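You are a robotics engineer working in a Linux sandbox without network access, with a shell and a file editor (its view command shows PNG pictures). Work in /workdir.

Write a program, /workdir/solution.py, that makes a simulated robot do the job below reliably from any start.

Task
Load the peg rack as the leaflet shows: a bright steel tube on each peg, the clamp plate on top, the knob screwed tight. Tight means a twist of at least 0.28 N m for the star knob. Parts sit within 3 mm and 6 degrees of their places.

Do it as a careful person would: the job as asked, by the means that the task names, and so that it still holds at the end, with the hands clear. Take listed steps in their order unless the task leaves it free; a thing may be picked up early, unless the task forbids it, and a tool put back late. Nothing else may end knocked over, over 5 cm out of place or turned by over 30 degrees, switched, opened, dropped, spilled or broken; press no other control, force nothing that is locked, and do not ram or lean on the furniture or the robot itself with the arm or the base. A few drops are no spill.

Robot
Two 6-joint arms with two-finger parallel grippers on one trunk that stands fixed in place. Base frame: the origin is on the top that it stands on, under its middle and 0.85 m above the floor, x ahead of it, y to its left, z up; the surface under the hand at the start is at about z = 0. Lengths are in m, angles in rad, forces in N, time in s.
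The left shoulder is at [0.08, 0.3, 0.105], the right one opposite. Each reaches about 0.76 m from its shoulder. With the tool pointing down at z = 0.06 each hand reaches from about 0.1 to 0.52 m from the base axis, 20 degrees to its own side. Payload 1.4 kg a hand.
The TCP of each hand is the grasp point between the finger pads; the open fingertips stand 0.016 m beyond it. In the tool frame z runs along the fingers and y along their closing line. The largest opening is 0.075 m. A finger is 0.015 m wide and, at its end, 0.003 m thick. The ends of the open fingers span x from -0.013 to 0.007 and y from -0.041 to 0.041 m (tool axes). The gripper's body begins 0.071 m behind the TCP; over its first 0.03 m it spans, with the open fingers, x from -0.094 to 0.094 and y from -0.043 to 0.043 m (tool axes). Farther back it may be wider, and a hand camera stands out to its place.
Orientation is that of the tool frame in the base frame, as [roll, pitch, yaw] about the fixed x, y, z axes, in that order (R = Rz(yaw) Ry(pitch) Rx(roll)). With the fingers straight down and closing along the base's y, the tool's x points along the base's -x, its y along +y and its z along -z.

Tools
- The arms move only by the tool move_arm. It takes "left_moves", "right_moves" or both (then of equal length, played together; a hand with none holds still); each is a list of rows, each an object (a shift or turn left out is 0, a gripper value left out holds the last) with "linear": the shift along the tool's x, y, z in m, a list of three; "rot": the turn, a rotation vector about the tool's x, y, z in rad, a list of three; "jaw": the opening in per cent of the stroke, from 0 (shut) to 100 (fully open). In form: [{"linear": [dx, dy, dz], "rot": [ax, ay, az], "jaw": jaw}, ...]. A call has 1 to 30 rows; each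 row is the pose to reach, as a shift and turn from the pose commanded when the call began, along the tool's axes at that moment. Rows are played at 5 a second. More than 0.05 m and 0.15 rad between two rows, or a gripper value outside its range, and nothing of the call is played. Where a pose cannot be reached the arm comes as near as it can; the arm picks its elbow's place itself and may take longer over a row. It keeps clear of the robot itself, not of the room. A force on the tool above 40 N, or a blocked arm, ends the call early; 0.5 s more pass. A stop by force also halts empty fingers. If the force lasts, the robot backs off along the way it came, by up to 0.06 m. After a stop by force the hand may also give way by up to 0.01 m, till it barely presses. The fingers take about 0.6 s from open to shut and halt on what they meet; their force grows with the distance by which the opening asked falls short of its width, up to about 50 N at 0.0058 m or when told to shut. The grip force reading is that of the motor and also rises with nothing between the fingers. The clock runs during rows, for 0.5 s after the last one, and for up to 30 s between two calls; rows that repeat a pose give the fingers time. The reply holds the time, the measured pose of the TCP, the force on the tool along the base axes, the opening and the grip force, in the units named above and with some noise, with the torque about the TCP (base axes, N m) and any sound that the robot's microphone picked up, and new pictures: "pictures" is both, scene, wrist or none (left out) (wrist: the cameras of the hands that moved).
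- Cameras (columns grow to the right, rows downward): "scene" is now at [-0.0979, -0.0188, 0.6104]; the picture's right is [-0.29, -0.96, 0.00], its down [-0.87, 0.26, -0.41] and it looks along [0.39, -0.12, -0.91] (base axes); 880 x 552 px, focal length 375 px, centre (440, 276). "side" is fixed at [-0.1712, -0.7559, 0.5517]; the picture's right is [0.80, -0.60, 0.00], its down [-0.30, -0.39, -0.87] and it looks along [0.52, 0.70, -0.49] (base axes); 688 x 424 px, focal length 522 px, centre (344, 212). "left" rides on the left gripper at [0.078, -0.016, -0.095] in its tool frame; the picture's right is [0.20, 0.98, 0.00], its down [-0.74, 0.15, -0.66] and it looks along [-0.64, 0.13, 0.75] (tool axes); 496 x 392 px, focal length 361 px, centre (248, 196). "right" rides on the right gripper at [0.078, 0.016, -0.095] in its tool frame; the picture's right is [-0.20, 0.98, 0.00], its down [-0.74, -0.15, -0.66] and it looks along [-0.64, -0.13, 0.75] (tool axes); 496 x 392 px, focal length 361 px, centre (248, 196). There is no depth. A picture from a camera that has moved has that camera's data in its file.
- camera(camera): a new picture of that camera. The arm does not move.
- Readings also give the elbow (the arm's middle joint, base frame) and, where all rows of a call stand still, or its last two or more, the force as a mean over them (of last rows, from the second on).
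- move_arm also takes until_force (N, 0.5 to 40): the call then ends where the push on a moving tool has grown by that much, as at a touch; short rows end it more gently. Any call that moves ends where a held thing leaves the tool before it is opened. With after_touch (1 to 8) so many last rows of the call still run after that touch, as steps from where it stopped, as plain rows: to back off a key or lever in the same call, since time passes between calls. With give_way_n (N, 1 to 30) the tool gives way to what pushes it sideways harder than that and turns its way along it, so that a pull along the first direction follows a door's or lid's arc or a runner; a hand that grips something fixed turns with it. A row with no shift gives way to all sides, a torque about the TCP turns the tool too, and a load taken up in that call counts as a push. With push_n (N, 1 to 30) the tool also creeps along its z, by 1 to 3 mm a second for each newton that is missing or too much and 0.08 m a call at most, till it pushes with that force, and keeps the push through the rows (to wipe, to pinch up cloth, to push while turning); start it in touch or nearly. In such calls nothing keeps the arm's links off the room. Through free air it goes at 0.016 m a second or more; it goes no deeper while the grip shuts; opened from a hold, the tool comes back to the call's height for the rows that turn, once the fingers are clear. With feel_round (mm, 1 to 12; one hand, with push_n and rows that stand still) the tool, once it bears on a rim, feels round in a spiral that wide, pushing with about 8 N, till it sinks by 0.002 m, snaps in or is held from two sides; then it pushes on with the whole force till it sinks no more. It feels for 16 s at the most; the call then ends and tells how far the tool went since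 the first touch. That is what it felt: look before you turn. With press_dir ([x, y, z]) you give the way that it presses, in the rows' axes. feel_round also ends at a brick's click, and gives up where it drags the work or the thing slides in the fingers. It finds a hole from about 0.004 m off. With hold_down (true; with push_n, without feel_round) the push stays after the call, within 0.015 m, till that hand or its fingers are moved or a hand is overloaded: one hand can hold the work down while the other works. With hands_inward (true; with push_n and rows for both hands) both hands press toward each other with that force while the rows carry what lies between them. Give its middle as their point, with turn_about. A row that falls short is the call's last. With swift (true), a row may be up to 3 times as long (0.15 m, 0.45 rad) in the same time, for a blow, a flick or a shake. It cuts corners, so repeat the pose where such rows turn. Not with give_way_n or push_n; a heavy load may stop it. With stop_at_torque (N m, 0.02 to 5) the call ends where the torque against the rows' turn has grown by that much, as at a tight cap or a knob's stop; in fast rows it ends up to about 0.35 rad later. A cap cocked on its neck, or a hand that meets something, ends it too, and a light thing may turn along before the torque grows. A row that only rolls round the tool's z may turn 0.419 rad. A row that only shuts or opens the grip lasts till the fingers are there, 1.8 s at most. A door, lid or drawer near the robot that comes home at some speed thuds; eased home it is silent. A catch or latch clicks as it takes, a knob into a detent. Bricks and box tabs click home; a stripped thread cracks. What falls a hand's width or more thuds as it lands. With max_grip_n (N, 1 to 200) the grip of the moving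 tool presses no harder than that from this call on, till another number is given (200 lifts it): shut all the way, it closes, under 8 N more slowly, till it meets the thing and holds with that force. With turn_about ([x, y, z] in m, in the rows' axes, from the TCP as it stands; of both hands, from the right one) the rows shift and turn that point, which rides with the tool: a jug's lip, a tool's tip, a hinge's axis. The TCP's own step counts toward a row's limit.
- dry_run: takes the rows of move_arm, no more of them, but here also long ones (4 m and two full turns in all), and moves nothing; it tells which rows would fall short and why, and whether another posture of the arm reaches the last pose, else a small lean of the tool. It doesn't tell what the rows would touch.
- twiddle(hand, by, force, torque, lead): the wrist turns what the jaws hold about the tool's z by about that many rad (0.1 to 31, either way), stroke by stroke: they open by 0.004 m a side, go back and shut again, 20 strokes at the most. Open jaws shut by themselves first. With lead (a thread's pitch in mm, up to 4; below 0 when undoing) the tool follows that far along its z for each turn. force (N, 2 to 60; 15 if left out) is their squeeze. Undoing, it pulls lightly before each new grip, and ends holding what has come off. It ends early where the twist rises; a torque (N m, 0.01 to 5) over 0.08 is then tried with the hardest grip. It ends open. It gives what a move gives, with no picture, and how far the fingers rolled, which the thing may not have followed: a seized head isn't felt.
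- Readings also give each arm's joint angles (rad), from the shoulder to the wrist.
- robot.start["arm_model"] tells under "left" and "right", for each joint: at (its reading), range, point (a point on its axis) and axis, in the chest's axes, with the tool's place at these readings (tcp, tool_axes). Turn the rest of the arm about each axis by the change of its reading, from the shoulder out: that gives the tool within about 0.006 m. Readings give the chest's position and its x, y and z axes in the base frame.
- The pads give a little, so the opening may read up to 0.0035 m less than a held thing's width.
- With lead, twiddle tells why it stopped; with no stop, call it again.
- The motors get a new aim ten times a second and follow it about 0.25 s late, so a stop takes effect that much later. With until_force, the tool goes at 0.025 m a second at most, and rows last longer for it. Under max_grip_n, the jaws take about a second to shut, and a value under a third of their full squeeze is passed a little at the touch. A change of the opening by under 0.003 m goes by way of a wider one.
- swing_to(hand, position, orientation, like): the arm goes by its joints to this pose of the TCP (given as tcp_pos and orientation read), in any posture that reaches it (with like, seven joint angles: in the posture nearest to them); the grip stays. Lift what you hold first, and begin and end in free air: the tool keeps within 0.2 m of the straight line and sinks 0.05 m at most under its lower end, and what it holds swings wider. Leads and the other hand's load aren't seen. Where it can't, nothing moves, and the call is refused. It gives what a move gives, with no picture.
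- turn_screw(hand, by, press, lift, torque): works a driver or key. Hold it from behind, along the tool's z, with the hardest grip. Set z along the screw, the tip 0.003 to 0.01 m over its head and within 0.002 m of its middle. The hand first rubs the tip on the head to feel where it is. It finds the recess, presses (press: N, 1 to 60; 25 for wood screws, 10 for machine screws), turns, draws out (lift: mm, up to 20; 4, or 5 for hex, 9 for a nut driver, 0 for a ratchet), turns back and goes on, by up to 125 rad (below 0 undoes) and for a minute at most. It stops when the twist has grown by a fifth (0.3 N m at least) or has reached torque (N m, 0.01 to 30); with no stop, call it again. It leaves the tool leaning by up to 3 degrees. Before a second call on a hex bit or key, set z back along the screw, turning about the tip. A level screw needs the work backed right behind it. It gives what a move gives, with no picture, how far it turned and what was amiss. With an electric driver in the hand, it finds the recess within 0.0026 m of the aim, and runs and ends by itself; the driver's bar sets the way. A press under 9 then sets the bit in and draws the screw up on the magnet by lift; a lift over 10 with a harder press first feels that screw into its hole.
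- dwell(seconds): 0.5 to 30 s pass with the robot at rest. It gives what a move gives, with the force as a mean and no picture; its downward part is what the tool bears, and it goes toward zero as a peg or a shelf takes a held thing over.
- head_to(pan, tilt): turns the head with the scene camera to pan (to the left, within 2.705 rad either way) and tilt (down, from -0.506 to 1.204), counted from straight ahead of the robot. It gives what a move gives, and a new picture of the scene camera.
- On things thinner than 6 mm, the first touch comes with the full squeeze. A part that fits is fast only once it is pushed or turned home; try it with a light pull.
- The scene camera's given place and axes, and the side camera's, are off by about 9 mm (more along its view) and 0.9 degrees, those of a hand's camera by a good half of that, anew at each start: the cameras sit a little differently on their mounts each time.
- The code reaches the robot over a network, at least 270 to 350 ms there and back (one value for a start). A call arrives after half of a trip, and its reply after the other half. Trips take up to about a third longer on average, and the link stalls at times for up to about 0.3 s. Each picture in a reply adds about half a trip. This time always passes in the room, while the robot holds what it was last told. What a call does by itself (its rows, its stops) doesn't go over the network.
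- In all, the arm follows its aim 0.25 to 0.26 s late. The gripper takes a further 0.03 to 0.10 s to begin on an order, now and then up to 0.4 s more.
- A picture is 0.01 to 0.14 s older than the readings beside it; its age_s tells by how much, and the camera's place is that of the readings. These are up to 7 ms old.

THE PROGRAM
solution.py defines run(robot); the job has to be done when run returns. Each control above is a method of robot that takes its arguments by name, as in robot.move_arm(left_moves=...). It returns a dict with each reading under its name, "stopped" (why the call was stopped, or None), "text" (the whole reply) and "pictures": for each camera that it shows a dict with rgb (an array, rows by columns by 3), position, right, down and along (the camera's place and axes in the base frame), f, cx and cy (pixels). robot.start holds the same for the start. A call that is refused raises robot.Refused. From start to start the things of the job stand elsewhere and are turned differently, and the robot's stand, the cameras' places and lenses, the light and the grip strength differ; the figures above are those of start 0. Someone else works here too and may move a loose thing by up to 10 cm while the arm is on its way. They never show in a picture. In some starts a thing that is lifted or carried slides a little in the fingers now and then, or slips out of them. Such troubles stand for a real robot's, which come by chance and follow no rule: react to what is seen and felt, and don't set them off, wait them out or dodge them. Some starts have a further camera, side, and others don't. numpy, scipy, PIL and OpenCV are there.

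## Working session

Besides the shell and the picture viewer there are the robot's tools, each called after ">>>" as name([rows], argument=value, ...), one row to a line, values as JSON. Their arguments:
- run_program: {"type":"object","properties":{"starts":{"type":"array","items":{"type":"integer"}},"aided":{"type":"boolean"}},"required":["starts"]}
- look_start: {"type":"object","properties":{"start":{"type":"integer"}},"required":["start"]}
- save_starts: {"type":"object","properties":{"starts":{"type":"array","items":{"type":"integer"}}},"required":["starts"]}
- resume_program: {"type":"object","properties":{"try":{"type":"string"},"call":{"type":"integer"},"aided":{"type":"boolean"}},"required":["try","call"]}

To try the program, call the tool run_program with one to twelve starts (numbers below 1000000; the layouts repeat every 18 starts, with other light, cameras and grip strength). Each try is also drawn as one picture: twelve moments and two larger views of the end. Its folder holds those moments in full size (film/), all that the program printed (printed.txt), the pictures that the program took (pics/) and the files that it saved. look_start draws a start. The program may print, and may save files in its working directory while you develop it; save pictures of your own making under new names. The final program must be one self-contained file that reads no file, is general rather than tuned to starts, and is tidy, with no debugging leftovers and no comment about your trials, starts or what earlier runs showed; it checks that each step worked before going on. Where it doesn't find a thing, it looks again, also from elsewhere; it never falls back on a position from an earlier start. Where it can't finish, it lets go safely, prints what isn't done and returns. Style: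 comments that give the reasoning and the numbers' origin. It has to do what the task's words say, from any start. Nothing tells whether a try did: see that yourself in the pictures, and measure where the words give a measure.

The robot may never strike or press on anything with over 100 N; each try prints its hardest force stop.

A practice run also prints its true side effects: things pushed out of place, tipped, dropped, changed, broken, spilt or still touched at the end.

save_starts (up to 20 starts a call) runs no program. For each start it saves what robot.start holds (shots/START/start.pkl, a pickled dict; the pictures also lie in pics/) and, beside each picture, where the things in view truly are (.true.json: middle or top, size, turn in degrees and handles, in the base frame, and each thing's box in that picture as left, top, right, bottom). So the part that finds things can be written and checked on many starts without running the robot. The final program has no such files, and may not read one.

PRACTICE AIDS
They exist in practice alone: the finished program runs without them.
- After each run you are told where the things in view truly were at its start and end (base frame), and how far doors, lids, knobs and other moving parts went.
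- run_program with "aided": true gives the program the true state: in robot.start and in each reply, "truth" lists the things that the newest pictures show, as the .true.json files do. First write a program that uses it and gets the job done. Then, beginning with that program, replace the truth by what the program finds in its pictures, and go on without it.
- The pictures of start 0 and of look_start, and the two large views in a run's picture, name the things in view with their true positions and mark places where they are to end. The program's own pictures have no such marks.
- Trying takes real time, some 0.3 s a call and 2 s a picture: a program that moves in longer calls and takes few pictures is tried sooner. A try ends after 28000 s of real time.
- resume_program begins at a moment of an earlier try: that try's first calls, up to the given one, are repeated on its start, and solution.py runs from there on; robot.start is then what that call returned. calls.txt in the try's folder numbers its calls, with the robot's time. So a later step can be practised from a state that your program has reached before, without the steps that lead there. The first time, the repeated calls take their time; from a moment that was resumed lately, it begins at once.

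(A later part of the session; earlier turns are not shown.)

>>> run_program(starts=[37,38,39,40,43,45,46,47,49,50,52,53], aided=true)

```text
start 37: the program ran to its end; ended at 1048 s after 385 calls; force stops 0; side effects: none; picture: runs/026_start37/film.png
truly, at the start (base frame, m): bright tube middle [0.381, 0.001, 0.03], turned -71.0 degrees; bright tube middle [0.293, 0.035, 0.042], turned 124.0 degrees; bright tube middle [0.142, -0.05, 0.03], turned 128.0 degrees; bright tube middle [0.148, 0.094, 0.016], turned -155.0 degrees; bright tube middle [0.413, 0.139, 0.03], turned 81.0 degrees; bright tube middle [0.224, 0.209, 0.03], turned 171.0 degrees; clamp plate middle [0.275, -0.3, 0.031], turned -70.0 degrees; star knob middle [0.139, -0.389, 0.016], turned -56.0 degrees; black cylinder middle [0.461, -0.236, 0.059], turned 58.0 degrees; loose back film margin middle [0.423, 0.401, 0.169], turned to -0.0 degrees (shut -100.0, open 100.0); black cylinder middle [0.41, -0.183, 0.059], turned 21.0 degrees; black cylinder middle [0.512, -0.181, 0.059], turned 95.0 degrees; emergency stop button middle [0.287, 0.436, 0.145], slid to 0.0 (shut 0.0, open 0.005); wooden dowel middle [0.323, 0.44, 0.049], turned -55.0 degrees; black cylinder middle [0.46, -0.13, 0.059], turned -16.0 degrees; teach pendant middle [0.379, 0.522, 0.101], turned -90.0 degrees
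truly, at the end (base frame, m): bright tube middle [0.273, -0.18, 0.052], turned -81.0 degrees; bright tube middle [0.318, -0.106, 0.052], turned 53.0 degrees; bright tube middle [0.231, -0.106, 0.052], turned 111.0 degrees; bright tube middle [0.317, -0.156, 0.052], turned 170.0 degrees; bright tube middle [0.274, -0.08, 0.052], turned 50.0 degrees; bright tube middle [0.231, -0.155, 0.052], turned 51.0 degrees; clamp plate middle [0.273, -0.13, 0.091], turned -31.0 degrees; star knob middle [0.274, -0.13, 0.126], turned 15.0 degrees
truly, parts that move: loose back film margin turns from -100 (shut) to 100 (open) degrees: -0 at the start, -0 to -0 on the way, -0 at the end; emergency stop button slides from 0 (shut) to 5 (open) mm: 0 at the start, 0 to 0 on the way, 0 at the end; loose front film margin turns from -100 (shut) to 100 (open) degrees: 0.1 at the start, 0.1 to 0.1 on the way, 0.1 at the end; control box main switch turns from 0 (shut) to 90 (open) degrees: 0 at the start, 0 to 0 on the way, 0 at the end
Setback: the right arm was stopped: stopped in row 1 (right hand): the held thing left the tool; the commanded pose is now the measured one
The rack is loaded and the knob is tight.

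start 38: the program ran to its end; ended at 1179 s after 426 calls; force stops 0; side effects: none; picture: runs/026_start38/film.png
truly, at the start (base frame, m): bright tube middle [0.357, 0.02, 0.016], turned 92.0 degrees; bright tube middle [0.325, 0.161, 0.03], turned 47.0 degrees; bright tube middle [0.263, 0.021, 0.042], turned 66.0 degrees; bright tube middle [0.25, 0.237, 0.03], turned 39.0 degrees; bright tube middle [0.175, -0.017, 0.042], turned 134.0 degrees; bright tube middle [0.128, 0.053, 0.03], turned -16.0 degrees; clamp plate middle [0.262, -0.292, 0.031], turned 6.0 degrees; star knob middle [0.232, -0.413, 0.028], turned 12.0 degrees; loose back film margin middle [0.373, 0.401, 0.169], turned to -0.0 degrees (shut -100.0, open 100.0); black cylinder middle [0.411, -0.236, 0.059], turned 58.0 degrees; black cylinder middle [0.36, -0.183, 0.059], turned 21.0 degrees; black cylinder middle [0.462, -0.181, 0.059], turned 95.0 degrees; black cylinder middle [0.41, -0.13, 0.059], turned -16.0 degrees; peg rack middle [0.225, -0.13, 0.069], turned -90.0 degrees; emergency stop button middle [0.237, 0.436, 0.145], slid to 0.0 (shut 0.0, open 0.005); green kit board middle [0.225, -0.13, 0.006], turned -90.0 degrees
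truly, at the end (base frame, m): bright tube middle [0.266, -0.156, 0.052], turned 84.0 degrees; bright tube middle [0.18, -0.155, 0.052], turned -44.0 degrees; bright tube middle [0.18, -0.105, 0.052], turned 66.0 degrees; bright tube middle [0.223, -0.181, 0.052], turned -27.0 degrees; bright tube middle [0.223, -0.081, 0.052], turned 114.0 degrees; bright tube middle [0.267, -0.107, 0.052], turned 13.0 degrees; clamp plate middle [0.223, -0.131, 0.091], turned 30.0 degrees; star knob middle [0.223, -0.131, 0.126], turned 76.0 degrees
truly, parts that move: loose back film margin turns from -100 (shut) to 100 (open) degrees: -0 at the start, -0 to -0 on the way, -0 at the end; emergency stop button slides from 0 (shut) to 5 (open) mm: 0 at the start, 0 to 0 on the way, 0 at the end; loose front film margin turns from -100 (shut) to 100 (open) degrees: 0.1 at the start, 0.1 to 0.1 on the way, 0.1 at the end
The rack is loaded and the knob is tight.

start 39: the program ran to its end; ended at 1111 s after 411 calls; force stops 0; side effects: none; picture: runs/026_start39/film.png
truly, at the start (base frame, m): bright tube middle [0.136, 0.185, 0.016], turned -92.0 degrees; bright tube middle [0.191, 0.327, 0.016], turned 14.0 degrees; bright tube middle [0.284, 0.188, 0.042], turned -152.0 degrees; bright tube middle [0.401, 0.205, 0.03], turned -139.0 degrees; bright tube middle [0.153, 0.117, 0.03], turned 20.0 degrees; bright tube middle [0.389, 0.145, 0.03], turned 4.0 degrees; clamp plate middle [0.318, -0.203, 0.031], turned 177.0 degrees; star knob middle [0.186, -0.358, 0.016], turned 135.0 degrees; black cylinder middle [0.461, -0.136, 0.059], turned 58.0 degrees; black cylinder middle [0.41, -0.083, 0.059], turned 21.0 degrees; black cylinder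 middle [0.512, -0.081, 0.059], turned 95.0 degrees; emergency stop button middle [0.287, 0.536, 0.145], slid to 0.0 (shut 0.0, open 0.005); black cylinder middle [0.563, 0.078, 0.059], turned -90.0 degrees; black cylinder middle [0.46, -0.03, 0.059], turned -16.0 degrees; black cylinder middle [0.509, 0.024, 0.059], turned -53.0 degrees; peg rack middle [0.275, -0.03, 0.069], turned -90.0 degrees
truly, at the end (base frame, m): bright tube middle [0.275, 0.02, 0.052], turned -65.0 degrees; bright tube middle [0.317, -0.056, 0.052], turned -19.0 degrees; bright tube middle [0.318, -0.006, 0.052], turned -172.0 degrees; bright tube middle [0.231, -0.004, 0.052], turned 169.0 degrees; bright tube middle [0.231, -0.054, 0.052], turned 20.0 degrees; bright tube middle [0.275, -0.079, 0.052], turned 52.0 degrees; clamp plate middle [0.275, -0.03, 0.091], turned -151.0 degrees; star knob middle [0.275, -0.03, 0.126], turned -109.0 degrees
truly, parts that move: emergency stop button slides from 0 (shut) to 5 (open) mm: 0 at the start, 0 to 0 on the way, 0 at the end; loose back film margin turns from -100 (shut) to 100 (open) degrees: -0 at the start, -0 to -0 on the way, -0 at the end; control box main switch turns from 0 (shut) to 90 (open) degrees: 0 at the start, 0 to 0 on the way, 0 at the end; loose front film margin turns from -100 (shut) to 100 (open) degrees: 0.1 at the start, 0.1 to 0.1 on the way, 0.1 at the end
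Setback: the tube is not as it was seen
Setback: the left arm was stopped: stopped in row 1 (left hand): the held thing left the tool; the commanded pose is now the measured one
The rack is loaded and the knob is tight.

start 40: the program ran to its end; ended at 1095 s after 408 calls; force stops 0; side effects: none; picture: runs/026_start40/film.png
truly, at the start (base frame, m): bright tube middle [0.387, 0.138, 0.03], turned -143.0 degrees; bright tube middle [0.136, -0.158, 0.03], turned 171.0 degrees; bright tube middle [0.38, 0.241, 0.03], turned 115.0 degrees; bright tube middle [0.146, 0.053, 0.016], turned 97.0 degrees; bright tube middle [0.397, -0.054, 0.03], turned 17.0 degrees; bright tube middle [0.33, 0.047, 0.042], turned -89.0 degrees; clamp plate middle [0.328, -0.384, 0.026], turned -90.0 degrees; star knob middle [0.178, -0.387, 0.019], turned 42.0 degrees; black cylinder middle [0.461, -0.186, 0.059], turned 58.0 degrees; black cylinder middle [0.41, -0.133, 0.059], turned 21.0 degrees; black cylinder middle [0.512, -0.131, 0.059], turned 95.0 degrees; wooden dowel middle [0.323, 0.49, 0.049], turned -55.0 degrees; black cylinder middle [0.46, -0.08, 0.059], turned -16.0 degrees; peg rack middle [0.275, -0.08, 0.069], turned -90.0 degrees; teach pendant middle [0.379, 0.572, 0.101], turned -90.0 degrees; green kit board middle [0.275, -0.08, 0.006], turned -90.0 degrees
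truly, at the end (base frame, m): bright tube middle [0.231, -0.104, 0.052], turned 175.0 degrees; bright tube middle [0.232, -0.056, 0.052], turned 149.0 degrees; bright tube middle [0.317, -0.056, 0.052], turned 144.0 degrees; bright tube middle [0.317, -0.106, 0.052], turned 32.0 degrees; bright tube middle [0.273, -0.131, 0.052], turned -107.0 degrees; bright tube middle [0.274, -0.03, 0.052], turned -102.0 degrees; clamp plate middle [0.274, -0.081, 0.091], turned -31.0 degrees; star knob middle [0.274, -0.081, 0.126], turned -131.0 degrees
truly, parts that move: loose back film margin turns from -100 (shut) to 100 (open) degrees: -0 at the start, -0 to -0 on the way, -0 at the end; emergency stop button slides from 0 (shut) to 5 (open) mm: 0 at the start, 0 to 0 on the way, 0 at the end; loose front film margin turns from -100 (shut) to 100 (open) degrees: 0.1 at the start, 0.1 to 0.1 on the way, 0.1 at the end
Setback: the fingers are held up on their way round the tube
The rack is loaded and the knob is tight.

start 43: the program ran to its end; ended at 1345 s after 478 calls; force stops 0; side effects: none; picture: runs/026_start43/film.png
truly, at the start (base frame, m): bright tube middle [0.354, 0.161, 0.016], turned -87.0 degrees; bright tube middle [0.265, 0.313, 0.042], turned 8.0 degrees; bright tube middle [0.301, 0.377, 0.03], turned -32.0 degrees; bright tube middle [0.108, -0.105, 0.03], turned -49.0 degrees; bright tube middle [0.112, 0.155, 0.016], turned 101.0 degrees; bright tube middle [0.101, 0.092, 0.03], turned -114.0 degrees; clamp plate middle [0.225, -0.15, 0.031], turned -70.0 degrees; star knob middle [0.182, -0.33, 0.016], turned 72.0 degrees; black cylinder middle [0.513, 0.128, 0.059], turned -90.0 degrees; black cylinder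 middle [0.411, -0.086, 0.059], turned 58.0 degrees; black cylinder middle [0.459, 0.074, 0.059], turned -53.0 degrees; bath rack leaflet middle [0.646, -0.218, 0.133], turned -93.0 degrees; black cylinder middle [0.36, -0.033, 0.059], turned 21.0 degrees; black cylinder middle [0.462, -0.031, 0.059], turned 95.0 degrees; black cylinder middle [0.41, 0.02, 0.059], turned -16.0 degrees; wooden dowel middle [0.273, 0.59, 0.049], turned -55.0 degrees
truly, at the end (base frame, m): bright tube middle [0.267, -0.005, 0.052], turned -151.0 degrees; bright tube middle [0.225, 0.071, 0.052], turned -53.0 degrees; bright tube middle [0.181, -0.004, 0.052], turned 127.0 degrees; bright tube middle [0.224, -0.03, 0.052], turned -71.0 degrees; bright tube middle [0.267, 0.045, 0.052], turned -158.0 degrees; bright tube middle [0.181, 0.045, 0.052], turned -125.0 degrees; clamp plate middle [0.224, 0.02, 0.091], turned -90.0 degrees; star knob middle [0.224, 0.02, 0.126], turned 149.0 degrees
truly, parts that move: loose back film margin turns from -100 (shut) to 100 (open) degrees: -0 at the start, -0 to -0 on the way, -0 at the end; emergency stop button slides from 0 (shut) to 5 (open) mm: 0 at the start, 0 to 0 on the way, 0 at the end; loose front film margin turns from -100 (shut) to 100 (open) degrees: 0.1 at the start, 0.1 to 0.1 on the way, 0.1 at the end
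Setback: the tube is not as it was seen
Setback: the left arm was stopped: it does not follow its rows
Setback: the left arm was stopped: it does not follow its rows
Setback: the right arm was stopped: it does not follow its rows
Setback: the right arm was stopped: it does not follow its rows
The rack is loaded and the knob is tight.

start 45: the program ran to its end; ended at 1037 s after 269 calls; force stops 0; side effects: none; picture: runs/026_start45/film.png
truly, at the start (base frame, m): bright tube middle [0.405, -0.211, 0.03], turned -23.0 degrees; bright tube middle [0.333, -0.074, 0.016], turned -177.0 degrees; bright tube middle [0.224, -0.077, 0.03], turned -28.0 degrees; bright tube middle [0.389, -0.391, 0.03], turned 19.0 degrees; bright tube middle [0.142, -0.184, 0.03], turned 40.0 degrees; bright tube middle [0.175, -0.275, 0.03], turned 149.0 degrees; clamp plate middle [0.165, -0.595, 0.026], turned 95.0 degrees; star knob middle [0.287, -0.77, 0.021], turned 8.0 degrees; teach pendant middle [0.379, 0.222, 0.101], turned -90.0 degrees; black cylinder middle [0.509, -0.376, 0.059], turned -53.0 degrees; loose front film margin middle [0.283, 0.211, 0.072], turned to 0.1 degrees (shut -100.0, open 100.0); black cylinder middle [0.46, -0.43, 0.059], turned -16.0 degrees; black cylinder middle [0.563, -0.322, 0.059], turned -90.0 degrees; red fixture board middle [0.478, 0.194, 0.072], turned -88.0 degrees; emergency stop button middle [0.287, 0.136, 0.145], slid to 0.0 (shut 0.0, open 0.005); loose back film margin middle [0.423, 0.101, 0.169], turned to -0.0 degrees (shut -100.0, open 100.0)
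truly, at the end (base frame, m): bright tube middle [0.318, -0.405, 0.052], turned -63.0 degrees; bright tube middle [0.318, -0.454, 0.052], turned -147.0 degrees; bright tube middle [0.275, -0.48, 0.052], turned -119.0 degrees; bright tube middle [0.274, -0.38, 0.052], turned 59.0 degrees; bright tube middle [0.231, -0.405, 0.052], turned -101.0 degrees; bright tube middle [0.231, -0.455, 0.052], turned -72.0 degrees; clamp plate middle [0.275, -0.43, 0.091], turned 150.0 degrees; star knob middle [0.29, -0.77, 0.021], turned 8.0 degrees
truly, parts that move: loose front film margin turns from -100 (shut) to 100 (open) degrees: 0.1 at the start, 0.1 to 0.1 on the way, 0.1 at the end; emergency stop button slides from 0 (shut) to 5 (open) mm: 0 at the start, 0 to 0 on the way, 0 at the end; loose back film margin turns from -100 (shut) to 100 (open) degrees: -0 at the start, -0 to -0 on the way, -0 at the end
Setback: the fingers are held up on their way round the star knob
Setback: the right arm was stopped: it does not follow its rows
Setback: the star knob cannot be gripped as it lies
Setback: the star knob does not stay where it is
Setback: the star knob cannot be gripped as it lies
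Setback: the star knob cannot be gripped as it lies
Setback: the star knob cannot be gripped as it lies
Setback: the star knob cannot be gripped as it lies
Not done: the knob is not tight. Not on the rack: 1 star knob

start 46: the program ran to its end; ended at 1258 s after 472 calls; force stops 0; side effects: none; picture: runs/026_start46/film.png
truly, at the start (base frame, m): bright tube middle [0.218, -0.094, 0.03], turned 84.0 degrees; bright tube middle [0.281, -0.563, 0.042], turned 13.0 degrees; bright tube middle [0.162, -0.145, 0.03], turned -62.0 degrees; bright tube middle [0.407, -0.318, 0.016], turned -91.0 degrees; bright tube middle [0.396, -0.146, 0.016], turned -7.0 degrees; bright tube middle [0.416, -0.192, 0.03], turned 132.0 degrees; clamp plate middle [0.168, -0.605, 0.027], turned -175.0 degrees; star knob middle [0.298, -0.776, 0.016], turned 101.0 degrees; teach pendant middle [0.379, 0.222, 0.101], turned -90.0 degrees; black cylinder middle [0.509, -0.376, 0.059], turned -53.0 degrees; loose front film margin middle [0.283, 0.211, 0.072], turned to 0.1 degrees (shut -100.0, open 100.0); black cylinder middle [0.46, -0.43, 0.059], turned -16.0 degrees; red fixture board middle [0.478, 0.194, 0.072], turned -88.0 degrees; black cylinder middle [0.563, -0.322, 0.059], turned -90.0 degrees; emergency stop button middle [0.287, 0.136, 0.145], slid to 0.0 (shut 0.0, open 0.005); loose back film margin middle [0.423, 0.101, 0.169], turned to -0.0 degrees (shut -100.0, open 100.0)
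truly, at the end (base frame, m): bright tube middle [0.276, -0.379, 0.052], turned 13.0 degrees; bright tube middle [0.274, -0.479, 0.052], turned 41.0 degrees; bright tube middle [0.232, -0.454, 0.052], turned -153.0 degrees; bright tube middle [0.232, -0.403, 0.052], turned 30.0 degrees; bright tube middle [0.318, -0.454, 0.052], turned 102.0 degrees; bright tube middle [0.319, -0.405, 0.052], turned 60.0 degrees; clamp plate middle [0.276, -0.428, 0.091], turned -91.0 degrees; star knob middle [0.276, -0.429, 0.126], turned 159.0 degrees
truly, parts that move: loose front film margin turns from -100 (shut) to 100 (open) degrees: 0.1 at the start, 0.1 to 0.1 on the way, 0.1 at the end; emergency stop button slides from 0 (shut) to 5 (open) mm: 0 at the start, 0 to 0 on the way, 0 at the end; loose back film margin turns from -100 (shut) to 100 (open) degrees: -0 at the start, -0 to -0 on the way, -0 at the end
Setback: the right arm was stopped: stopped in row 11 (right hand): the held thing left the tool; the commanded pose is now the measured one
Setback: the tube is not as it was seen
Setback: the right arm was stopped: stopped in row 9 (right hand): the held thing left the tool; the commanded pose is now the measured one
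Setback: the right arm was stopped: stopped in row 18 (right hand): the held thing left the tool; the commanded pose is now the measured one
The rack is loaded and the knob is tight.

start 47: the program ran to its end; ended at 1104 s after 406 calls; force stops 0; side effects: none; picture: runs/026_start47/film.png
truly, at the start (base frame, m): bright tube middle [0.403, 0.071, 0.03], turned 7.0 degrees; bright tube middle [0.167, 0.306, 0.016], turned 43.0 degrees; bright tube middle [0.142, 0.217, 0.03], turned 28.0 degrees; bright tube middle [0.295, 0.333, 0.016], turned 4.0 degrees; bright tube middle [0.407, 0.265, 0.03], turned -66.0 degrees; bright tube middle [0.167, 0.127, 0.03], turned 158.0 degrees; clamp plate middle [0.312, -0.199, 0.031], turned -178.0 degrees; star knob middle [0.166, -0.095, 0.016], turned 173.0 degrees; black cylinder middle [0.461, -0.136, 0.059], turned 58.0 degrees; black cylinder middle [0.41, -0.083, 0.059], turned 21.0 degrees; black cylinder middle [0.512, -0.081, 0.059], turned 95.0 degrees; emergency stop button middle [0.287, 0.536, 0.145], slid to 0.0 (shut 0.0, open 0.005); black cylinder middle [0.563, 0.078, 0.059], turned -90.0 degrees; black cylinder middle [0.46, -0.03, 0.059], turned -16.0 degrees; black cylinder middle [0.509, 0.024, 0.059], turned -53.0 degrees; peg rack middle [0.275, -0.03, 0.069], turned -90.0 degrees
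truly, at the end (base frame, m): bright tube middle [0.318, -0.006, 0.052], turned -13.0 degrees; bright tube middle [0.317, -0.056, 0.052], turned -148.0 degrees; bright tube middle [0.273, -0.081, 0.052], turned -3.0 degrees; bright tube middle [0.275, 0.019, 0.052], turned 58.0 degrees; bright tube middle [0.231, -0.006, 0.052], turned -127.0 degrees; bright tube middle [0.231, -0.056, 0.052], turned 155.0 degrees; clamp plate middle [0.274, -0.031, 0.091], turned -151.0 degrees; star knob middle [0.274, -0.031, 0.126], turned 74.0 degrees
truly, parts that move: emergency stop button slides from 0 (shut) to 5 (open) mm: 0 at the start, 0 to 0 on the way, 0 at the end; loose back film margin turns from -100 (shut) to 100 (open) degrees: -0 at the start, -0 to -0 on the way, -0 at the end; loose front film margin turns from -100 (shut) to 100 (open) degrees: 0.1 at the start, 0.1 to 0.1 on the way, 0.1 at the end
The rack is loaded and the knob is tight.

start 49: the program ran to its end; ended at 1031 s after 375 calls; force stops 0; side effects: none; picture: runs/026_start49/film.png
truly, at the start (base frame, m): bright tube middle [0.373, 0.134, 0.03], turned 149.0 degrees; bright tube middle [0.163, -0.271, 0.03], turned -56.0 degrees; bright tube middle [0.416, 0.004, 0.03], turned 12.0 degrees; bright tube middle [0.151, 0.019, 0.016], turned 93.0 degrees; bright tube middle [0.208, 0.228, 0.03], turned -3.0 degrees; bright tube middle [0.299, 0.231, 0.03], turned -177.0 degrees; clamp plate middle [0.328, -0.375, 0.031], turned 150.0 degrees; star knob middle [0.142, -0.134, 0.016], turned 46.0 degrees; black cylinder middle [0.461, -0.236, 0.059], turned 58.0 degrees; loose back film margin middle [0.423, 0.401, 0.169], turned to -0.0 degrees (shut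 -100.0, open 100.0); black cylinder middle [0.41, -0.183, 0.059], turned 21.0 degrees; black cylinder middle [0.512, -0.181, 0.059], turned 95.0 degrees; wooden dowel middle [0.323, 0.44, 0.049], turned -55.0 degrees; black cylinder middle [0.46, -0.13, 0.059], turned -16.0 degrees; teach pendant middle [0.379, 0.522, 0.101], turned -90.0 degrees; peg rack middle [0.275, -0.13, 0.069], turned -90.0 degrees
truly, at the end (base frame, m): bright tube middle [0.274, -0.08, 0.052], turned 118.0 degrees; bright tube middle [0.273, -0.18, 0.052], turned 153.0 degrees; bright tube middle [0.317, -0.106, 0.052], turned 3.0 degrees; bright tube middle [0.317, -0.156, 0.052], turned 81.0 degrees; bright tube middle [0.231, -0.104, 0.052], turned -104.0 degrees; bright tube middle [0.23, -0.155, 0.052], turned 123.0 degrees; clamp plate middle [0.274, -0.129, 0.091], turned -151.0 degrees; star knob middle [0.274, -0.13, 0.126], turned -44.0 degrees
truly, parts that move: loose back film margin turns from -100 (shut) to 100 (open) degrees: -0 at the start, -0 to -0 on the way, -0 at the end; emergency stop button slides from 0 (shut) to 5 (open) mm: 0 at the start, 0 to 0 on the way, 0 at the end; loose front film margin turns from -100 (shut) to 100 (open) degrees: 0.1 at the start, 0.1 to 0.1 on the way, 0.1 at the end
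The rack is loaded and the knob is tight.

start 50: the program ran to its end; ended at 993 s after 371 calls; force stops 0; side effects: none; picture: runs/026_start50/film.png
truly, at the start (base frame, m): bright tube middle [0.161, 0.185, 0.042], turned 16.0 degrees; bright tube middle [0.363, 0.209, 0.03], turned -57.0 degrees; bright tube middle [0.128, 0.176, 0.03], turned 161.0 degrees; bright tube middle [0.27, 0.439, 0.016], turned 179.0 degrees; bright tube middle [0.175, 0.406, 0.03], turned -100.0 degrees; bright tube middle [0.302, 0.315, 0.042], turned 2.0 degrees; clamp plate middle [0.278, -0.239, 0.026], turned 87.0 degrees; star knob middle [0.111, -0.106, 0.016], turned 10.0 degrees; black cylinder middle [0.513, 0.178, 0.059], turned -90.0 degrees; black cylinder middle [0.459, 0.124, 0.059], turned -53.0 degrees; black cylinder middle [0.41, 0.07, 0.059], turned -16.0 degrees; black cylinder middle [0.411, -0.036, 0.059], turned 58.0 degrees; black cylinder middle [0.36, 0.017, 0.059], turned 21.0 degrees; black cylinder middle [0.462, 0.019, 0.059], turned 95.0 degrees; peg rack middle [0.225, 0.07, 0.069], turned -90.0 degrees; green kit board middle [0.225, 0.07, 0.006], turned -90.0 degrees
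truly, at the end (base frame, m): bright tube middle [0.224, 0.022, 0.052], turned -24.0 degrees; bright tube middle [0.268, 0.096, 0.052], turned -85.0 degrees; bright tube middle [0.225, 0.121, 0.052], turned -137.0 degrees; bright tube middle [0.267, 0.046, 0.052], turned -161.0 degrees; bright tube middle [0.182, 0.047, 0.052], turned 160.0 degrees; bright tube middle [0.182, 0.096, 0.052], turned -57.0 degrees; clamp plate middle [0.225, 0.071, 0.091], turned 150.0 degrees; star knob middle [0.225, 0.071, 0.126], turned 28.0 degrees
truly, parts that move: loose back film margin turns from -100 (shut) to 100 (open) degrees: -0 at the start, -0 to -0 on the way, -0 at the end; emergency stop button slides from 0 (shut) to 5 (open) mm: 0 at the start, 0 to 0 on the way, 0 at the end; loose front film margin turns from -100 (shut) to 100 (open) degrees: 0.1 at the start, 0.1 to 0.1 on the way, 0.1 at the end
The rack is loaded and the knob is tight.

start 52: the program ran to its end; ended at 1062 s after 395 calls; force stops 0; side effects: none; picture: runs/026_start52/film.png
truly, at the start (base frame, m): bright tube middle [0.289, 0.227, 0.042], turned 162.0 degrees; bright tube middle [0.168, -0.064, 0.03], turned 10.0 degrees; bright tube middle [0.14, -0.013, 0.03], turned 178.0 degrees; bright tube middle [0.152, 0.087, 0.016], turned 89.0 degrees; bright tube middle [0.262, 0.17, 0.042], turned -151.0 degrees; bright tube middle [0.219, 0.263, 0.042], turned -95.0 degrees; clamp plate middle [0.33, -0.208, 0.031], turned 89.0 degrees; star knob middle [0.196, -0.198, 0.028], turned -19.0 degrees; black cylinder middle [0.461, -0.136, 0.059], turned 58.0 degrees; loose back film margin middle [0.423, 0.501, 0.169], turned to -0.0 degrees (shut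 -100.0, open 100.0); black cylinder middle [0.41, -0.083, 0.059], turned 21.0 degrees; black cylinder middle [0.512, -0.081, 0.059], turned 95.0 degrees; emergency stop button middle [0.287, 0.536, 0.145], slid to 0.0 (shut 0.0, open 0.005); black cylinder middle [0.563, 0.078, 0.059], turned -90.0 degrees; black cylinder middle [0.46, -0.03, 0.059], turned -16.0 degrees; black cylinder middle [0.509, 0.024, 0.059], turned -53.0 degrees
truly, at the end (base frame, m): bright tube middle [0.317, -0.006, 0.052], turned 131.0 degrees; bright tube middle [0.232, -0.006, 0.052], turned 0.0 degrees; bright tube middle [0.231, -0.055, 0.052], turned 158.0 degrees; bright tube middle [0.317, -0.055, 0.052], turned -78.0 degrees; bright tube middle [0.274, 0.02, 0.052], turned -173.0 degrees; bright tube middle [0.274, -0.08, 0.052], turned -106.0 degrees; clamp plate middle [0.274, -0.031, 0.091], turned 150.0 degrees; star knob middle [0.274, -0.031, 0.126], turned -23.0 degrees
truly, parts that move: loose back film margin turns from -100 (shut) to 100 (open) degrees: -0 at the start, -0 to -0 on the way, -0 at the end; emergency stop button slides from 0 (shut) to 5 (open) mm: 0 at the start, 0 to 0 on the way, 0 at the end; loose front film margin turns from -100 (shut) to 100 (open) degrees: 0.1 at the start, 0.1 to 0.1 on the way, 0.1 at the end
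The rack is loaded and the knob is tight.

start 53: the program ran to its end; ended at 1058 s after 388 calls; force stops 0; side effects: none; picture: runs/026_start53/film.png
truly, at the start (base frame, m): bright tube middle [0.177, 0.183, 0.03], turned 25.0 degrees; bright tube middle [0.389, 0.137, 0.03], turned -50.0 degrees; bright tube middle [0.406, 0.206, 0.03], turned 116.0 degrees; bright tube middle [0.166, 0.032, 0.03], turned -64.0 degrees; bright tube middle [0.261, 0.32, 0.016], turned -1.0 degrees; bright tube middle [0.149, 0.105, 0.016], turned 87.0 degrees; clamp plate middle [0.275, -0.2, 0.031], turned -70.0 degrees; star knob middle [0.307, -0.327, 0.028], turned -164.0 degrees; black cylinder middle [0.461, -0.136, 0.059], turned 58.0 degrees; black cylinder middle [0.41, -0.083, 0.059], turned 21.0 degrees; black cylinder middle [0.512, -0.081, 0.059], turned 95.0 degrees; wooden dowel middle [0.323, 0.54, 0.049], turned -55.0 degrees; emergency stop button middle [0.287, 0.536, 0.145], slid to 0.0 (shut 0.0, open 0.005); black cylinder middle [0.563, 0.078, 0.059], turned -90.0 degrees; black cylinder middle [0.46, -0.03, 0.059], turned -16.0 degrees; black cylinder middle [0.509, 0.024, 0.059], turned -53.0 degrees
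truly, at the end (base frame, m): bright tube middle [0.317, -0.006, 0.052], turned 35.0 degrees; bright tube middle [0.275, 0.02, 0.052], turned -78.0 degrees; bright tube middle [0.231, -0.054, 0.052], turned 67.0 degrees; bright tube middle [0.231, -0.005, 0.052], turned -74.0 degrees; bright tube middle [0.274, -0.08, 0.052], turned 145.0 degrees; bright tube middle [0.317, -0.056, 0.052], turned 57.0 degrees; clamp plate middle [0.274, -0.03, 0.091], turned -31.0 degrees; star knob middle [0.275, -0.03, 0.126], turned -118.0 degrees
truly, parts that move: emergency stop button slides from 0 (shut) to 5 (open) mm: 0 at the start, 0 to 0 on the way, 0 at the end; loose back film margin turns from -100 (shut) to 100 (open) degrees: -0 at the start, -0 to -0 on the way, -0 at the end; loose front film margin turns from -100 (shut) to 100 (open) degrees: 0.1 at the start, 0.1 to 0.1 on the way, 0.1 at the end
The rack is loaded and the knob is tight.
```

```bash
cd /workdir; dev/C 026_start45 5 200; echo; dev/C 026_start43 3 240; grep REPLY runs/026_start43/log.txt | cut -c1-330
```

```text
172 574 PLAN star knob right [0.285 -0.784 0.021] [0.1 -1. -0. ] -> False [0.157 -0.519 0.019] [0.8 -0.5 0.4] (5.4, 0.74, 0.44, -110) [-1.11 0.89 0.74 1.16 0.14 0.31] [-1.4 -0.61 2.61 0.49 -0.51 -0.71
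  173 588 again True [(1.03, ([0.1, 0.5, 2.2]), ([0.11, -0.99, 0. ]))]
  173 588 replan (5.3, 0.65, 0.44, -110) [1. -0. 18. 4. 8. 9.]
  176 596 again True [(1.03, ([0.1, 1. , -0.2]), ([0.11, -0.99, -0. ]))]
  176 596 replan (5.37, 0.72, 0.44, -110) [-1. 0. -4. -4. -8. -5.]
  180 605 SETBACK the fingers are held up on their way round the star knob
185 621 PLAN star knob right [0.285 -0.783 0.023] [0.1 -1. -0. ] -> False [0.157 -0.519 0.019] [0.8 -0.5 0.4] (7.37, 2.45, 0.45, -110) [-1.18 0.79 0.95 1.01 -0.04 0.31] [-1.4 -0.61 2.61 0.49 -0.51 -0.
  188 642 replan (7.39, 2.48, 0.45, -110) [-0. -0. 20. -0. 7. 2.]
  190 648 again True [(1.05, ([3.6, 1.3, -0.8]), ([0.13, -0.99, 0. ]))]
  190 648 replan (7.58, 2.66, 0.45, -110) [1. 4. 3. -6. 3. -11.]
  194 657 grip 0.0409 51.1
  197 666 REPLY move_arm None ["right hand out of reach, approached as far as the arm can: row 2 (row 2: the arm would meet the robot's body; short by 0.004 m and 0.0 rad)"]
  198 667 SETBACK the right arm was stopped: it does not follow its rows
209 705 PLAN star knob right [0.288 -0.786 0.019] [-0.8 0.5 0.4] -> False [0.237 -0.579 0.028] [0. 0. 1.] (3.72, 1.15, 0.37, 40) [-1.18 0.78 0.96 1.04 -0.22 -0.58] [-1.45 0.21 2.05 0.92 -0.67 1.49]
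  210 716 again True [(1.03, ([0.9, 3.4, 2.8]), ([0.13, -0.99, -0. ]))]
  210 716 SETBACK the star knob cannot be gripped as it lies
214 730 PLAN star knob right [0.289 -0.783 0.022] [0.1 -1. -0. ] -> False [0.317 -0.299 0.031] [0.9 0. 0.4] (8.18, 2.84, 0.52, -110) [-1.1 0.9 0.73 1.17 0.14 0.31] [0.14 -0.6 2.6 0.35 0.18 0.07]
  223 788 replan (11.76, 6.41, 0.52, -110) [-9. 0. 11. 231. -89. 2206.]
  225 801 again True [(0.87, ([-7.8, -13.2, -1.5]), ([0.65, 0.63, 0.44]))]
  225 801 replan (10.26, 4.91, 0.56, -59) [-9. -6. 20. -207. 77. -2181.]
  227 814 again True [(0.69, ([6.4, 12.6, 1.7]), ([0.05, -1. , 0. ]))]
  227 814 replan (11.66, 6.31, 0.52, -110) [-8. 2. 11. 223. -84. 2201.]
  229 827 SETBACK the star knob does not stay where it is
233 840 PLAN star knob right [0.29 -0.779 0.022] [0. -1. 0.] -> False [0.237 -0.299 0.033] [0.5 0.9 0. ] (8.74, 2.12, 1.26, -130) [-1.02 0.48 1.57 0.44 0.33 0.38] [-0.32 -0.62 2.49 1.03 -0.65 -1.32]
  239 886 again True [(0.87, ([-8. , -15.7, 1.3]), ([0.54, 0.72, 0.44]))]
  239 886 replan (11.55, 5.05, 1.17, -50) [-17. -4. 13. -153. 138. -2349.]
  241 899 again True [(0.74, ([7.6, 17.8, -1.3]), ([-0.06, -0.9 , 0.44]))]
  241 899 replan (13.29, 7.42, 0.54, -90) [-11. 7. 20. 197. -99. 2456.]
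  243 913 again True [(0.85, ([-3.3, -15.5, 1.4]), ([-0.41, 0.8 , 0.44]))]
  243 913 SETBACK the star knob cannot be gripped as it lies
247 926 PLAN star knob right [0.289 -0.793 0.021] [-0.4 0.8 0.4] -> False [0.317 -0.299 0.028] [0. 0. 1.] (5.52, 2.68, 0.36, 30) [-1.13 0.53 1.44 0.56 -0. -0.04] [0.55 -0.11 2.31 0.95 0.53 -1.55]
  249 944 again True [(0.88, ([5.1, 1.4, -0.9]), ([-0.77, 0.46, 0.44]))]
  249 944 replan (7.38, 4.55, 0.36, 30) [-2. -7. 22. -237. -41. -615.]
  250 950 again True [(1.0, ([-3.8, 9.4, 1.9]), ([0.13, -0.99, -0. ]))]
  250 950 SETBACK the star knob cannot be gripped as it lies
254 963 PLAN star knob right [0.29 -0.782 0.022] [0.1 -1. -0. ] -> False [0.237 -0.299 0.033] [0.5 0.9 0. ] (9.84, 2.86, 1.3, -130) [-1.04 0.48 1.58 0.41 0.26 0.29] [-0.32 -0.62 2.49 1.03 -0.65 -1.32]
  256 981 again True [(0.85, ([1.9, -11.1, -0.1]), ([-0.62, 0.65, 0.43]))]
  256 981 SETBACK the star knob cannot be gripped as it lies
260 994 PLAN star knob right [0.292 -0.793 0.022] [-0.6 0.7 0.4] -> False [0.317 -0.299 0.028] [0. 0. 1.] (7.02, 3.86, 0.37, 30) [-1.18 0.56 1.38 0.62 -0.19 -0.33] [0.54 -0.23 2.41 0.87 0.53 -1.76]
  263 1013 again True [(0.84, ([0.2, 4. , -2.3]), ([0.55, 0.71, 0.44]))]
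  263 1013 replan (10.25, 7.09, 0.34, -40) [-15. 22. 27. -159. 744. -1776.]
  265 1023 again True [(0.75, ([-1.4, 10.7, -0.1]), ([0.03, -0.9 , 0.44]))]
  265 1023 SETBACK the star knob cannot be gripped as it lies

 72 250 PLAN tube left [0.315 0.374 0.03 ] [-0. 0. 1.] -> True [0.19 -0.007 0.052] [0. 0. 1.] (0.71, 0.62, 0.0, 0) [0.26 0.03 1.88 1.17 0.01 0.37] [-1.37 0.22 1.6 1.23 0.01 1.19]
   75 263 again True []
   75 263 SETBACK the tube is not as it was seen
102 343 PLAN tube left [0.121 0.153 0.017] [1. 0.2 0. ] -> False [0.234 0.157 0.042] [0. 0. 1.] (3.3, 1.34, 0.26, -59) [-2.3 -0.1 2.34 1.15 -0.45 0.46] [-1.42 -0.39 2.4 1.09 -1.02 -1.7 ]
  106 367 again True [(0.8, ([0.9, 0. , 0.2]), ([0.98, 0.18, 0. ]))]
  106 367 replan (3.69, 1.74, 0.26, -59) [2. 0. 0. -3. 3. -5.]
  108 371 REPLY move_arm None ["left hand out of reach, approached as far as the arm can: row 4 (row 4: the arm would meet the robot's body; short by 0.004 m and 0.0 rad)"]
  109 372 SETBACK the left arm was stopped: it does not follow its rows
115 390 PLAN tube left [0.123 0.155 0.017] [1. 0.2 0. ] -> False [0.234 0.157 0.042] [0. 0. 1.] (5.08, 3.1, 0.28, -59) [-2.3 -0.11 2.36 1.15 -0.45 0.46] [-1.42 -0.39 2.4 1.09 -1.02 -1.7 ]
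  119 416 again True [(0.78, ([1.2, 0.3, -0.4]), ([0.98, 0.18, 0. ]))]
  119 416 replan (5.46, 3.48, 0.28, -59) [1. -0. 0. -3. -0. -3.]
  121 421 REPLY move_arm None ["left hand out of reach, approached as far as the arm can: row 4 (row 4: the arm would meet the robot's body; short by 0.004 m and 0.0 rad)"]
  122 422 SETBACK the left arm was stopped: it does not follow its rows
128 441 PLAN tube right [0.123 0.155 0.017] [1. 0.2 0. ] -> False [0.354 -0.243 0.016] [0. 1. 0.] (5.75, 1.08, 0.39, -90) [1.58 0.76 0.95 1.38 0.08 -1.81] [0.39 0.15 1.92 1.04 0.06 -1.25]
  131 463 again True [(0.99, ([-3.4, 0.4, -0.2]), ([0.98, 0.18, -0. ]))]
  131 463 replan (5.73, 1.06, 0.39, -90) [-3. -1. 20. -4. -5. -5.]
  133 467 REPLY move_arm None ["right hand out of reach, approached as far as the arm can: row 3 (row 3: the arm would meet the robot's body; short by 0.003 m and 0.017 rad)"]
  134 468 SETBACK the right arm was stopped: it does not follow its rows
272 904 PLAN star knob right [0.185 -0.338 0.016] [-0. 0. 1.] -> True [0.234 0.017 0.135] [0. 0. 1.] (1.76, 1.25, 0.37, -5) [-0.07 -0.58 2.43 1.22 -0. -0.93] [1.11 0.46 1.09 1.46 0.09 0.18]
  276 921 REPLY move_arm None ["right hand out of reach, approached as far as the arm can: row 26 (row 26: the arm would meet the robot's body; short by 0.003 m and 0.017 rad)"]
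  277 922 SETBACK the right arm was stopped: it does not follow its rows
108   371 REPLY move_arm None ["left hand out of reach, approached as far as the arm can: row 4 (row 4: the arm would meet the robot's body; short by 0.004 m and 0.0 rad)"]
121   421 REPLY move_arm None ["left hand out of reach, approached as far as the arm can: row 4 (row 4: the arm would meet the robot's body; short by 0.004 m and 0.0 rad)"]
133   467 REPLY move_arm None ["right hand out of reach, approached as far as the arm can: row 3 (row 3: the arm would meet the robot's body; short by 0.003 m and 0.017 rad)"]
276   921 REPLY move_arm None ["right hand out of reach, approached as far as the arm can: row 26 (row 26: the arm would meet the robot's body; short by 0.003 m and 0.017 rad)"]
```

```bash
cd /workdir; for s in 37 39 40 46; do echo == $s; dev/C 026_start$s 3 200; done; for s in 37 38 39 40 43 46 47 49 50 52 53; do echo $s $(grep twist runs/026_start$s/log.txt | tail -2 | awk '{print $4}') $(grep seated runs/026_start$s/log.txt | tail -1 | cut -c10-) $(tail -1 runs/026_start$s/log.txt); done
```

```text
== 37
137 476 PLAN tube right [0.268 0.007 0.042] [0. 0. 1.] -> True [0.311 -0.158 0.052] [0. 0. 1.] (1.04, 0.26, 0.75, -18) [1.01 0.24 1.58 1.06 0.16 0.83] [0.52 -0.03 1.89 1.04 0.17 0.86]
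  140 489 replan (1.21, 0.43, 0.75, -18) [-1. -4. 3. 4. 3. 2.]
  143 496 grip 0.0312 55.1
  145 498 REPLY move_arm stopped in row 1 (right hand): the held thing left the tool; the commanded pose is now the measured one []
  146 500 SETBACK the right arm was stopped: stopped in row 1 (right hand): the held thing left the tool; the commanded pose is now the measured one
== 39
 10 65 PLAN tube left [0.399 0.139 0.03 ] [-0. 0. 1.] -> True [0.284 0.015 0.052] [0. 0. 1.] (0.27, 0.25, 0.0, 0) [-0.31 0.32 1.54 1.27 0.02 -1.79] [-0.78 0.28 1.56 1.3 0.02 -1.74]
   11 74 again True []
   11 74 again False [(0.8, ([-1.5, 3.8, 0.2]), ([-0., -0., 1.]))]
   11 74 SETBACK the tube is not as it was seen
153 505 PLAN tube left [0.198 0.324 0.016] [-0.3 0.9 0. ] -> False [0.284 0.105 0.042] [0. 0. 1.] (3.3, 0.88, 0.28, -59) [-0.58 0.03 2.27 1.27 -0.31 0.5 ] [-0.86 -0.68 2.69 0.11 -0.28 -0.27]
  160 533 replan (3.33, 0.9, 0.28, -59) [1. 0. 0. 5. 1. -6.]
  163 540 grip 0.0313 53.9
  166 550 REPLY move_arm stopped in row 1 (left hand): the held thing left the tool; the commanded pose is now the measured one []
  167 551 SETBACK the left arm was stopped: stopped in row 1 (left hand): the held thing left the tool; the commanded pose is now the measured one
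== 40
 97 331 PLAN tube right [0.399 -0.079 0.029] [0. 0. 1.] -> True [0.277 -0.152 0.052] [0. 0. 1.] (1.7, 1.36, 0.24, -9) [0.63 0.58 1.15 1.26 -0.04 -0.14] [0.6 0.01 1.84 1.3 0.13 1.6 ]
  100 344 replan (2.41, 2.07, 0.24, -9) [-4. -2. 17. 2. -13. -9.]
  101 347 again True [(0.71, ([-0.1, 0.4, -0.4]), ([-0.01, 0. , 1. ]))]
  101 347 replan (2.48, 2.14, 0.24, -9) [-0. 1. 2. -1. 3. 4.]
  104 354 SETBACK the fingers are held up on their way round the tube
== 46
 11 65 PLAN tube right [0.284 -0.563 0.041] [0. -0. 1.] -> True [0.277 -0.478 0.052] [0. 0. 1.] (0.27, 0.25, 0.0, 0) [-0.97 0.25 1.58 1.35 0. 1.8 ] [-0.82 0.01 1.87 1.3 0. 1.78]
   14 76 replan (0.49, 0.47, 0.0, 0) [1. -0. -1. 1. 3. -0.]
   17 83 grip 0.0313 54.1
   19 88 REPLY move_arm stopped in row 11 (right hand): the held thing left the tool; the commanded pose is now the measured one []
   20 89 SETBACK the right arm was stopped: stopped in row 11 (right hand): the held thing left the tool; the commanded pose is now the measured one
 85 274 PLAN tube right [0.419 -0.189 0.031] [0. 0. 1.] -> True [0.32 -0.403 0.052] [0. 0. 1.] (0.32, 0.25, 0.0, 0) [0.41 0.41 1.43 1.35 -0.01 -1.69] [-0.26 0.17 1.7 1.31 0. -0.79]
   88 286 again True []
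   88 286 again False [(0.56, ([2.5, 2.4, -1.2]), ([-1. , 0.08, 0. ]))]
   88 286 SETBACK the tube is not as it was seen
151 477 PLAN tube right [0.237 -0.248 0.042] [0. 0. 1.] -> True [0.32 -0.453 0.052] [0. 0. 1.] (0.58, 0.26, 0.27, 0) [0.1 -0.2 2.05 1.34 0. 0.78] [-0.62 0.25 1.59 1.34 0.01 0.76]
  155 492 replan (0.8, 0.48, 0.27, 0) [1. 1. 0. -5. 0. 6.]
  158 498 grip 0.031 55.5
  160 503 REPLY move_arm stopped in row 9 (right hand): the held thing left the tool; the commanded pose is now the measured one []
  161 504 SETBACK the right arm was stopped: stopped in row 9 (right hand): the held thing left the tool; the commanded pose is now the measured one
187 581 PLAN tube right [0.413 -0.313 0.016] [1. -0. 0.] -> False [0.277 -0.208 0.028] [-0.5 0.9 0. ] (6.3, 1.02, 0.54, 70) [-0.05 0.11 1.95 0.78 -0.01 -0.05] [0.48 -0.11 2.13 1.16 0.34 1.51]
  191 599 replan (6.4, 1.12, 0.54, 70) [-1. -0. -2. 2. 3. 5.]
  194 606 grip 0.0313 54.9
  196 612 REPLY move_arm stopped in row 18 (right hand): the held thing left the tool; the commanded pose is now the measured one []
  197 613 SETBACK the right arm was stopped: stopped in row 18 (right hand): the held thing left the tool; the commanded pose is now the measured one
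37 0.12 0.43 seated [ 0.4 -0.1 0.5] 385 1048 cpu 96
38 0.28 0.49 seated [ 0.2 -0.3 0.9] 426 1179 cpu 108
39 0.16 0.47 seated [ 0. -0.2 -0.7] 411 1110 cpu 102
40 0.29 0.53 seated [ 0.3 -0.1 -0.5] 408 1095 cpu 106
43 0.56 seated [ 0.2 -0.1 -0.6] 478 1345 cpu 166
46 0.17 0.58 seated [ 0.1 -0.3 0.7] 472 1258 cpu 130
47 0.16 0.56 seated [ 0.3 -0.1 0.5] 406 1104 cpu 111
49 0.16 0.52 seated [-0.2 -0.3 1.4] 375 1031 cpu 89
50 0.13 0.46 seated [-0.2 -0.2 0.2] 371 993 cpu 84
52 0.24 0.51 seated [0. 0.2 0.3] 395 1062 cpu 102
53 0.39 0.51 seated [ 0.1 -0.2 0.4] 388 1058 cpu 102
```

```bash
cd /workdir; cat dev/selfc.py | head -40; grep -l dry_run dev/*.py; ls runs | head -40 | tr '\n' ' '; grep -E "^ *(17[6-9]|180|19[0-9]|20[0-9]) " runs/026_start45/log.txt | cut -c1-220; grep -E "^ *10[1-4] " runs/026_start40/log.txt | cut -c1-200
```

```text
import pickle,re,sys
sys.path.insert(0,'/workdir')
from solution import *
D=pickle.load(open('runs/021_start3/dry.pkl','rb'))
ok=[];bad=[]
for p,t in D:
    m=re.search(r"\(row (\d+): the arm would meet",t)
    if m: k=int(m.group(1))-1; bad.append(p[k]); ok+=list(p[12:max(k-1,12):3])
    elif 'every row' in t: ok+=list(p[14::5])
ok=np.array(ok);bad=np.array(bad)
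foot=shift(.06,.3)
def feats(q):
    groups=FOREARM_BALLS,WRIST_BALLS,hand_balls(.05)
    M=np.concatenate([apply(foot@f,g[:,:3]) for f,g in zip(links(q),groups)],-2);R=np.concatenate(groups)[:,3]
    def seg(a,b,sel=slice(None)):
        d=b-a; t=np.clip(((M-a)*d).sum(-1,keepdims=True)/(d*d).sum(-1,keepdims=True),0,1); g=(norm(M-a-t*d,axis=-1)-R)[:,sel]; return g.min(1),g.argmin(1)
    mast=seg(np.array([0,0,0.]),np.array([0,0,.7]))
    ft=seg(np.array([.06,.3,0.]),np.array([.06,.3,.105]))
    sh=(foot@turn(Z,q[:,0])@shift(*SHOULDER)); el=sh@turn(Y,q[:,1])@shift(z=UPPER_ARM)
    up=seg(sh[:,None,:3,3],el[:,None,:3,3],slice(3,None))
    return np.c_[mast[0],ft[0],up[0]],np.c_[mast[1],ft[1],up[1]+3]
Fo,Io=feats(ok);Fb,Ib=feats(bad)
print(len(ok),len(bad))
for k,n in enumerate(('mast','foot','upper')): print(n,'ok pct',np.percentile(Fo[:,k],[0,.3,1,3]).round(3))
o=np.argsort(-np.min(Fb-np.percentile(Fo,.3,axis=0),1))
for i in list(o[:16])+list(o[16::12]): print((Fb[i]*1000).round(),Ib[i],bad[i].round(2))
dev/ex2.py
dev/ex6.py
002_start9 003_start3 004_start4 004_start6 004_start7 004_start9 005_start4 005_start7 006_start4 006_start9 008_start12 009_start12 009_start6 009_start8 010_start12 011_start12 012_start12 013_start12 014_start12 015_start12 016_start12 017_start12 018_start12 019_start12 019_start5 019_start6 020_start0 020_start1 020_start12 020_start2 020_start3 020_start6 021_start3 023_start0 023_start5 023_start8 024_start18 024_start19 024_start20 024_start21 176   596 again True [(1.03, array([ 0.1,  1. , -0.2]), array([ 0.11, -0.99, -0.  ]))]
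176   596 replan (5.37, 0.72, 0.44, -110) [-1.  0. -4. -4. -8. -5.]
180   605 at 0.067 [ -5.3   0.3  -9.8  -5.8 -19.    4. ]
180   605 SETBACK the fingers are held up on their way round the star knob
190   648 again True [(1.05, array([ 3.6,  1.3, -0.8]), array([ 0.13, -0.99,  0.  ]))]
190   648 replan (7.58, 2.66, 0.45, -110) [  1.   4.   3.  -6.   3. -11.]
193   655 at 0.067 [ 0.3  0.1 -2.5  0.6  8.7 -0.7]
194   657 grip 0.0409 51.1
195   659 route right 2 0.0339 0.4
196   663 load [   0.4   -0.2   -1.1    1.    -2.5 -351.1] [51.] [91]
196   663 load [   0.7   -0.1   -1.6    0.3    0.8 -359.7] [52.] [91]
197   666 REPLY move_arm None ["right hand out of reach, approached as far as the arm can: row 2 (row 2: the arm would meet the robot's body; short by 0.004 m and 0.0 rad)"]
198   667 SETBACK the right arm was stopped: it does not follow its rows
199   669 route right 2 0.0294 0.37
204   684 route right 2 0.0393 0.81
206   692 rack [ 0.2 -0.1 11.6] 0.9
206   692 survey [('stL', array([ 0.289, -0.779,  0.023]), 1.03)]
207   696 route right 2 0.0539 0.71
209   705 again True [(0.94, array([-0.6, -7.1, -3.7]), array([-0.76,  0.49,  0.44]))]
209   705 PLAN star knob right [ 0.288 -0.786  0.019] [-0.8  0.5  0.4] -> False [ 0.237 -0.579  0.028] [0. 0. 1.] (3.72, 1.15, 0.37, 40) [-1.18  0.78  0.96  1.04 -0.22 -0.58] [-1.45  0.21  2.05  0.92 -0.67  1.49]
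209   705 route right 2 0.0283 0.27
101   347 again True [(0.71, array([-0.1,  0.4, -0.4]), array([-0.01,  0.  ,  1.  ]))]
101   347 replan (2.48, 2.14, 0.24, -9) [-0.  1.  2. -1.  3.  4.]
104   354 at 0.043 [-1.5 -0.1 -7.6 18.2 -3.8 -2.1]
104   354 SETBACK the fingers are held up on their way round the tube
```

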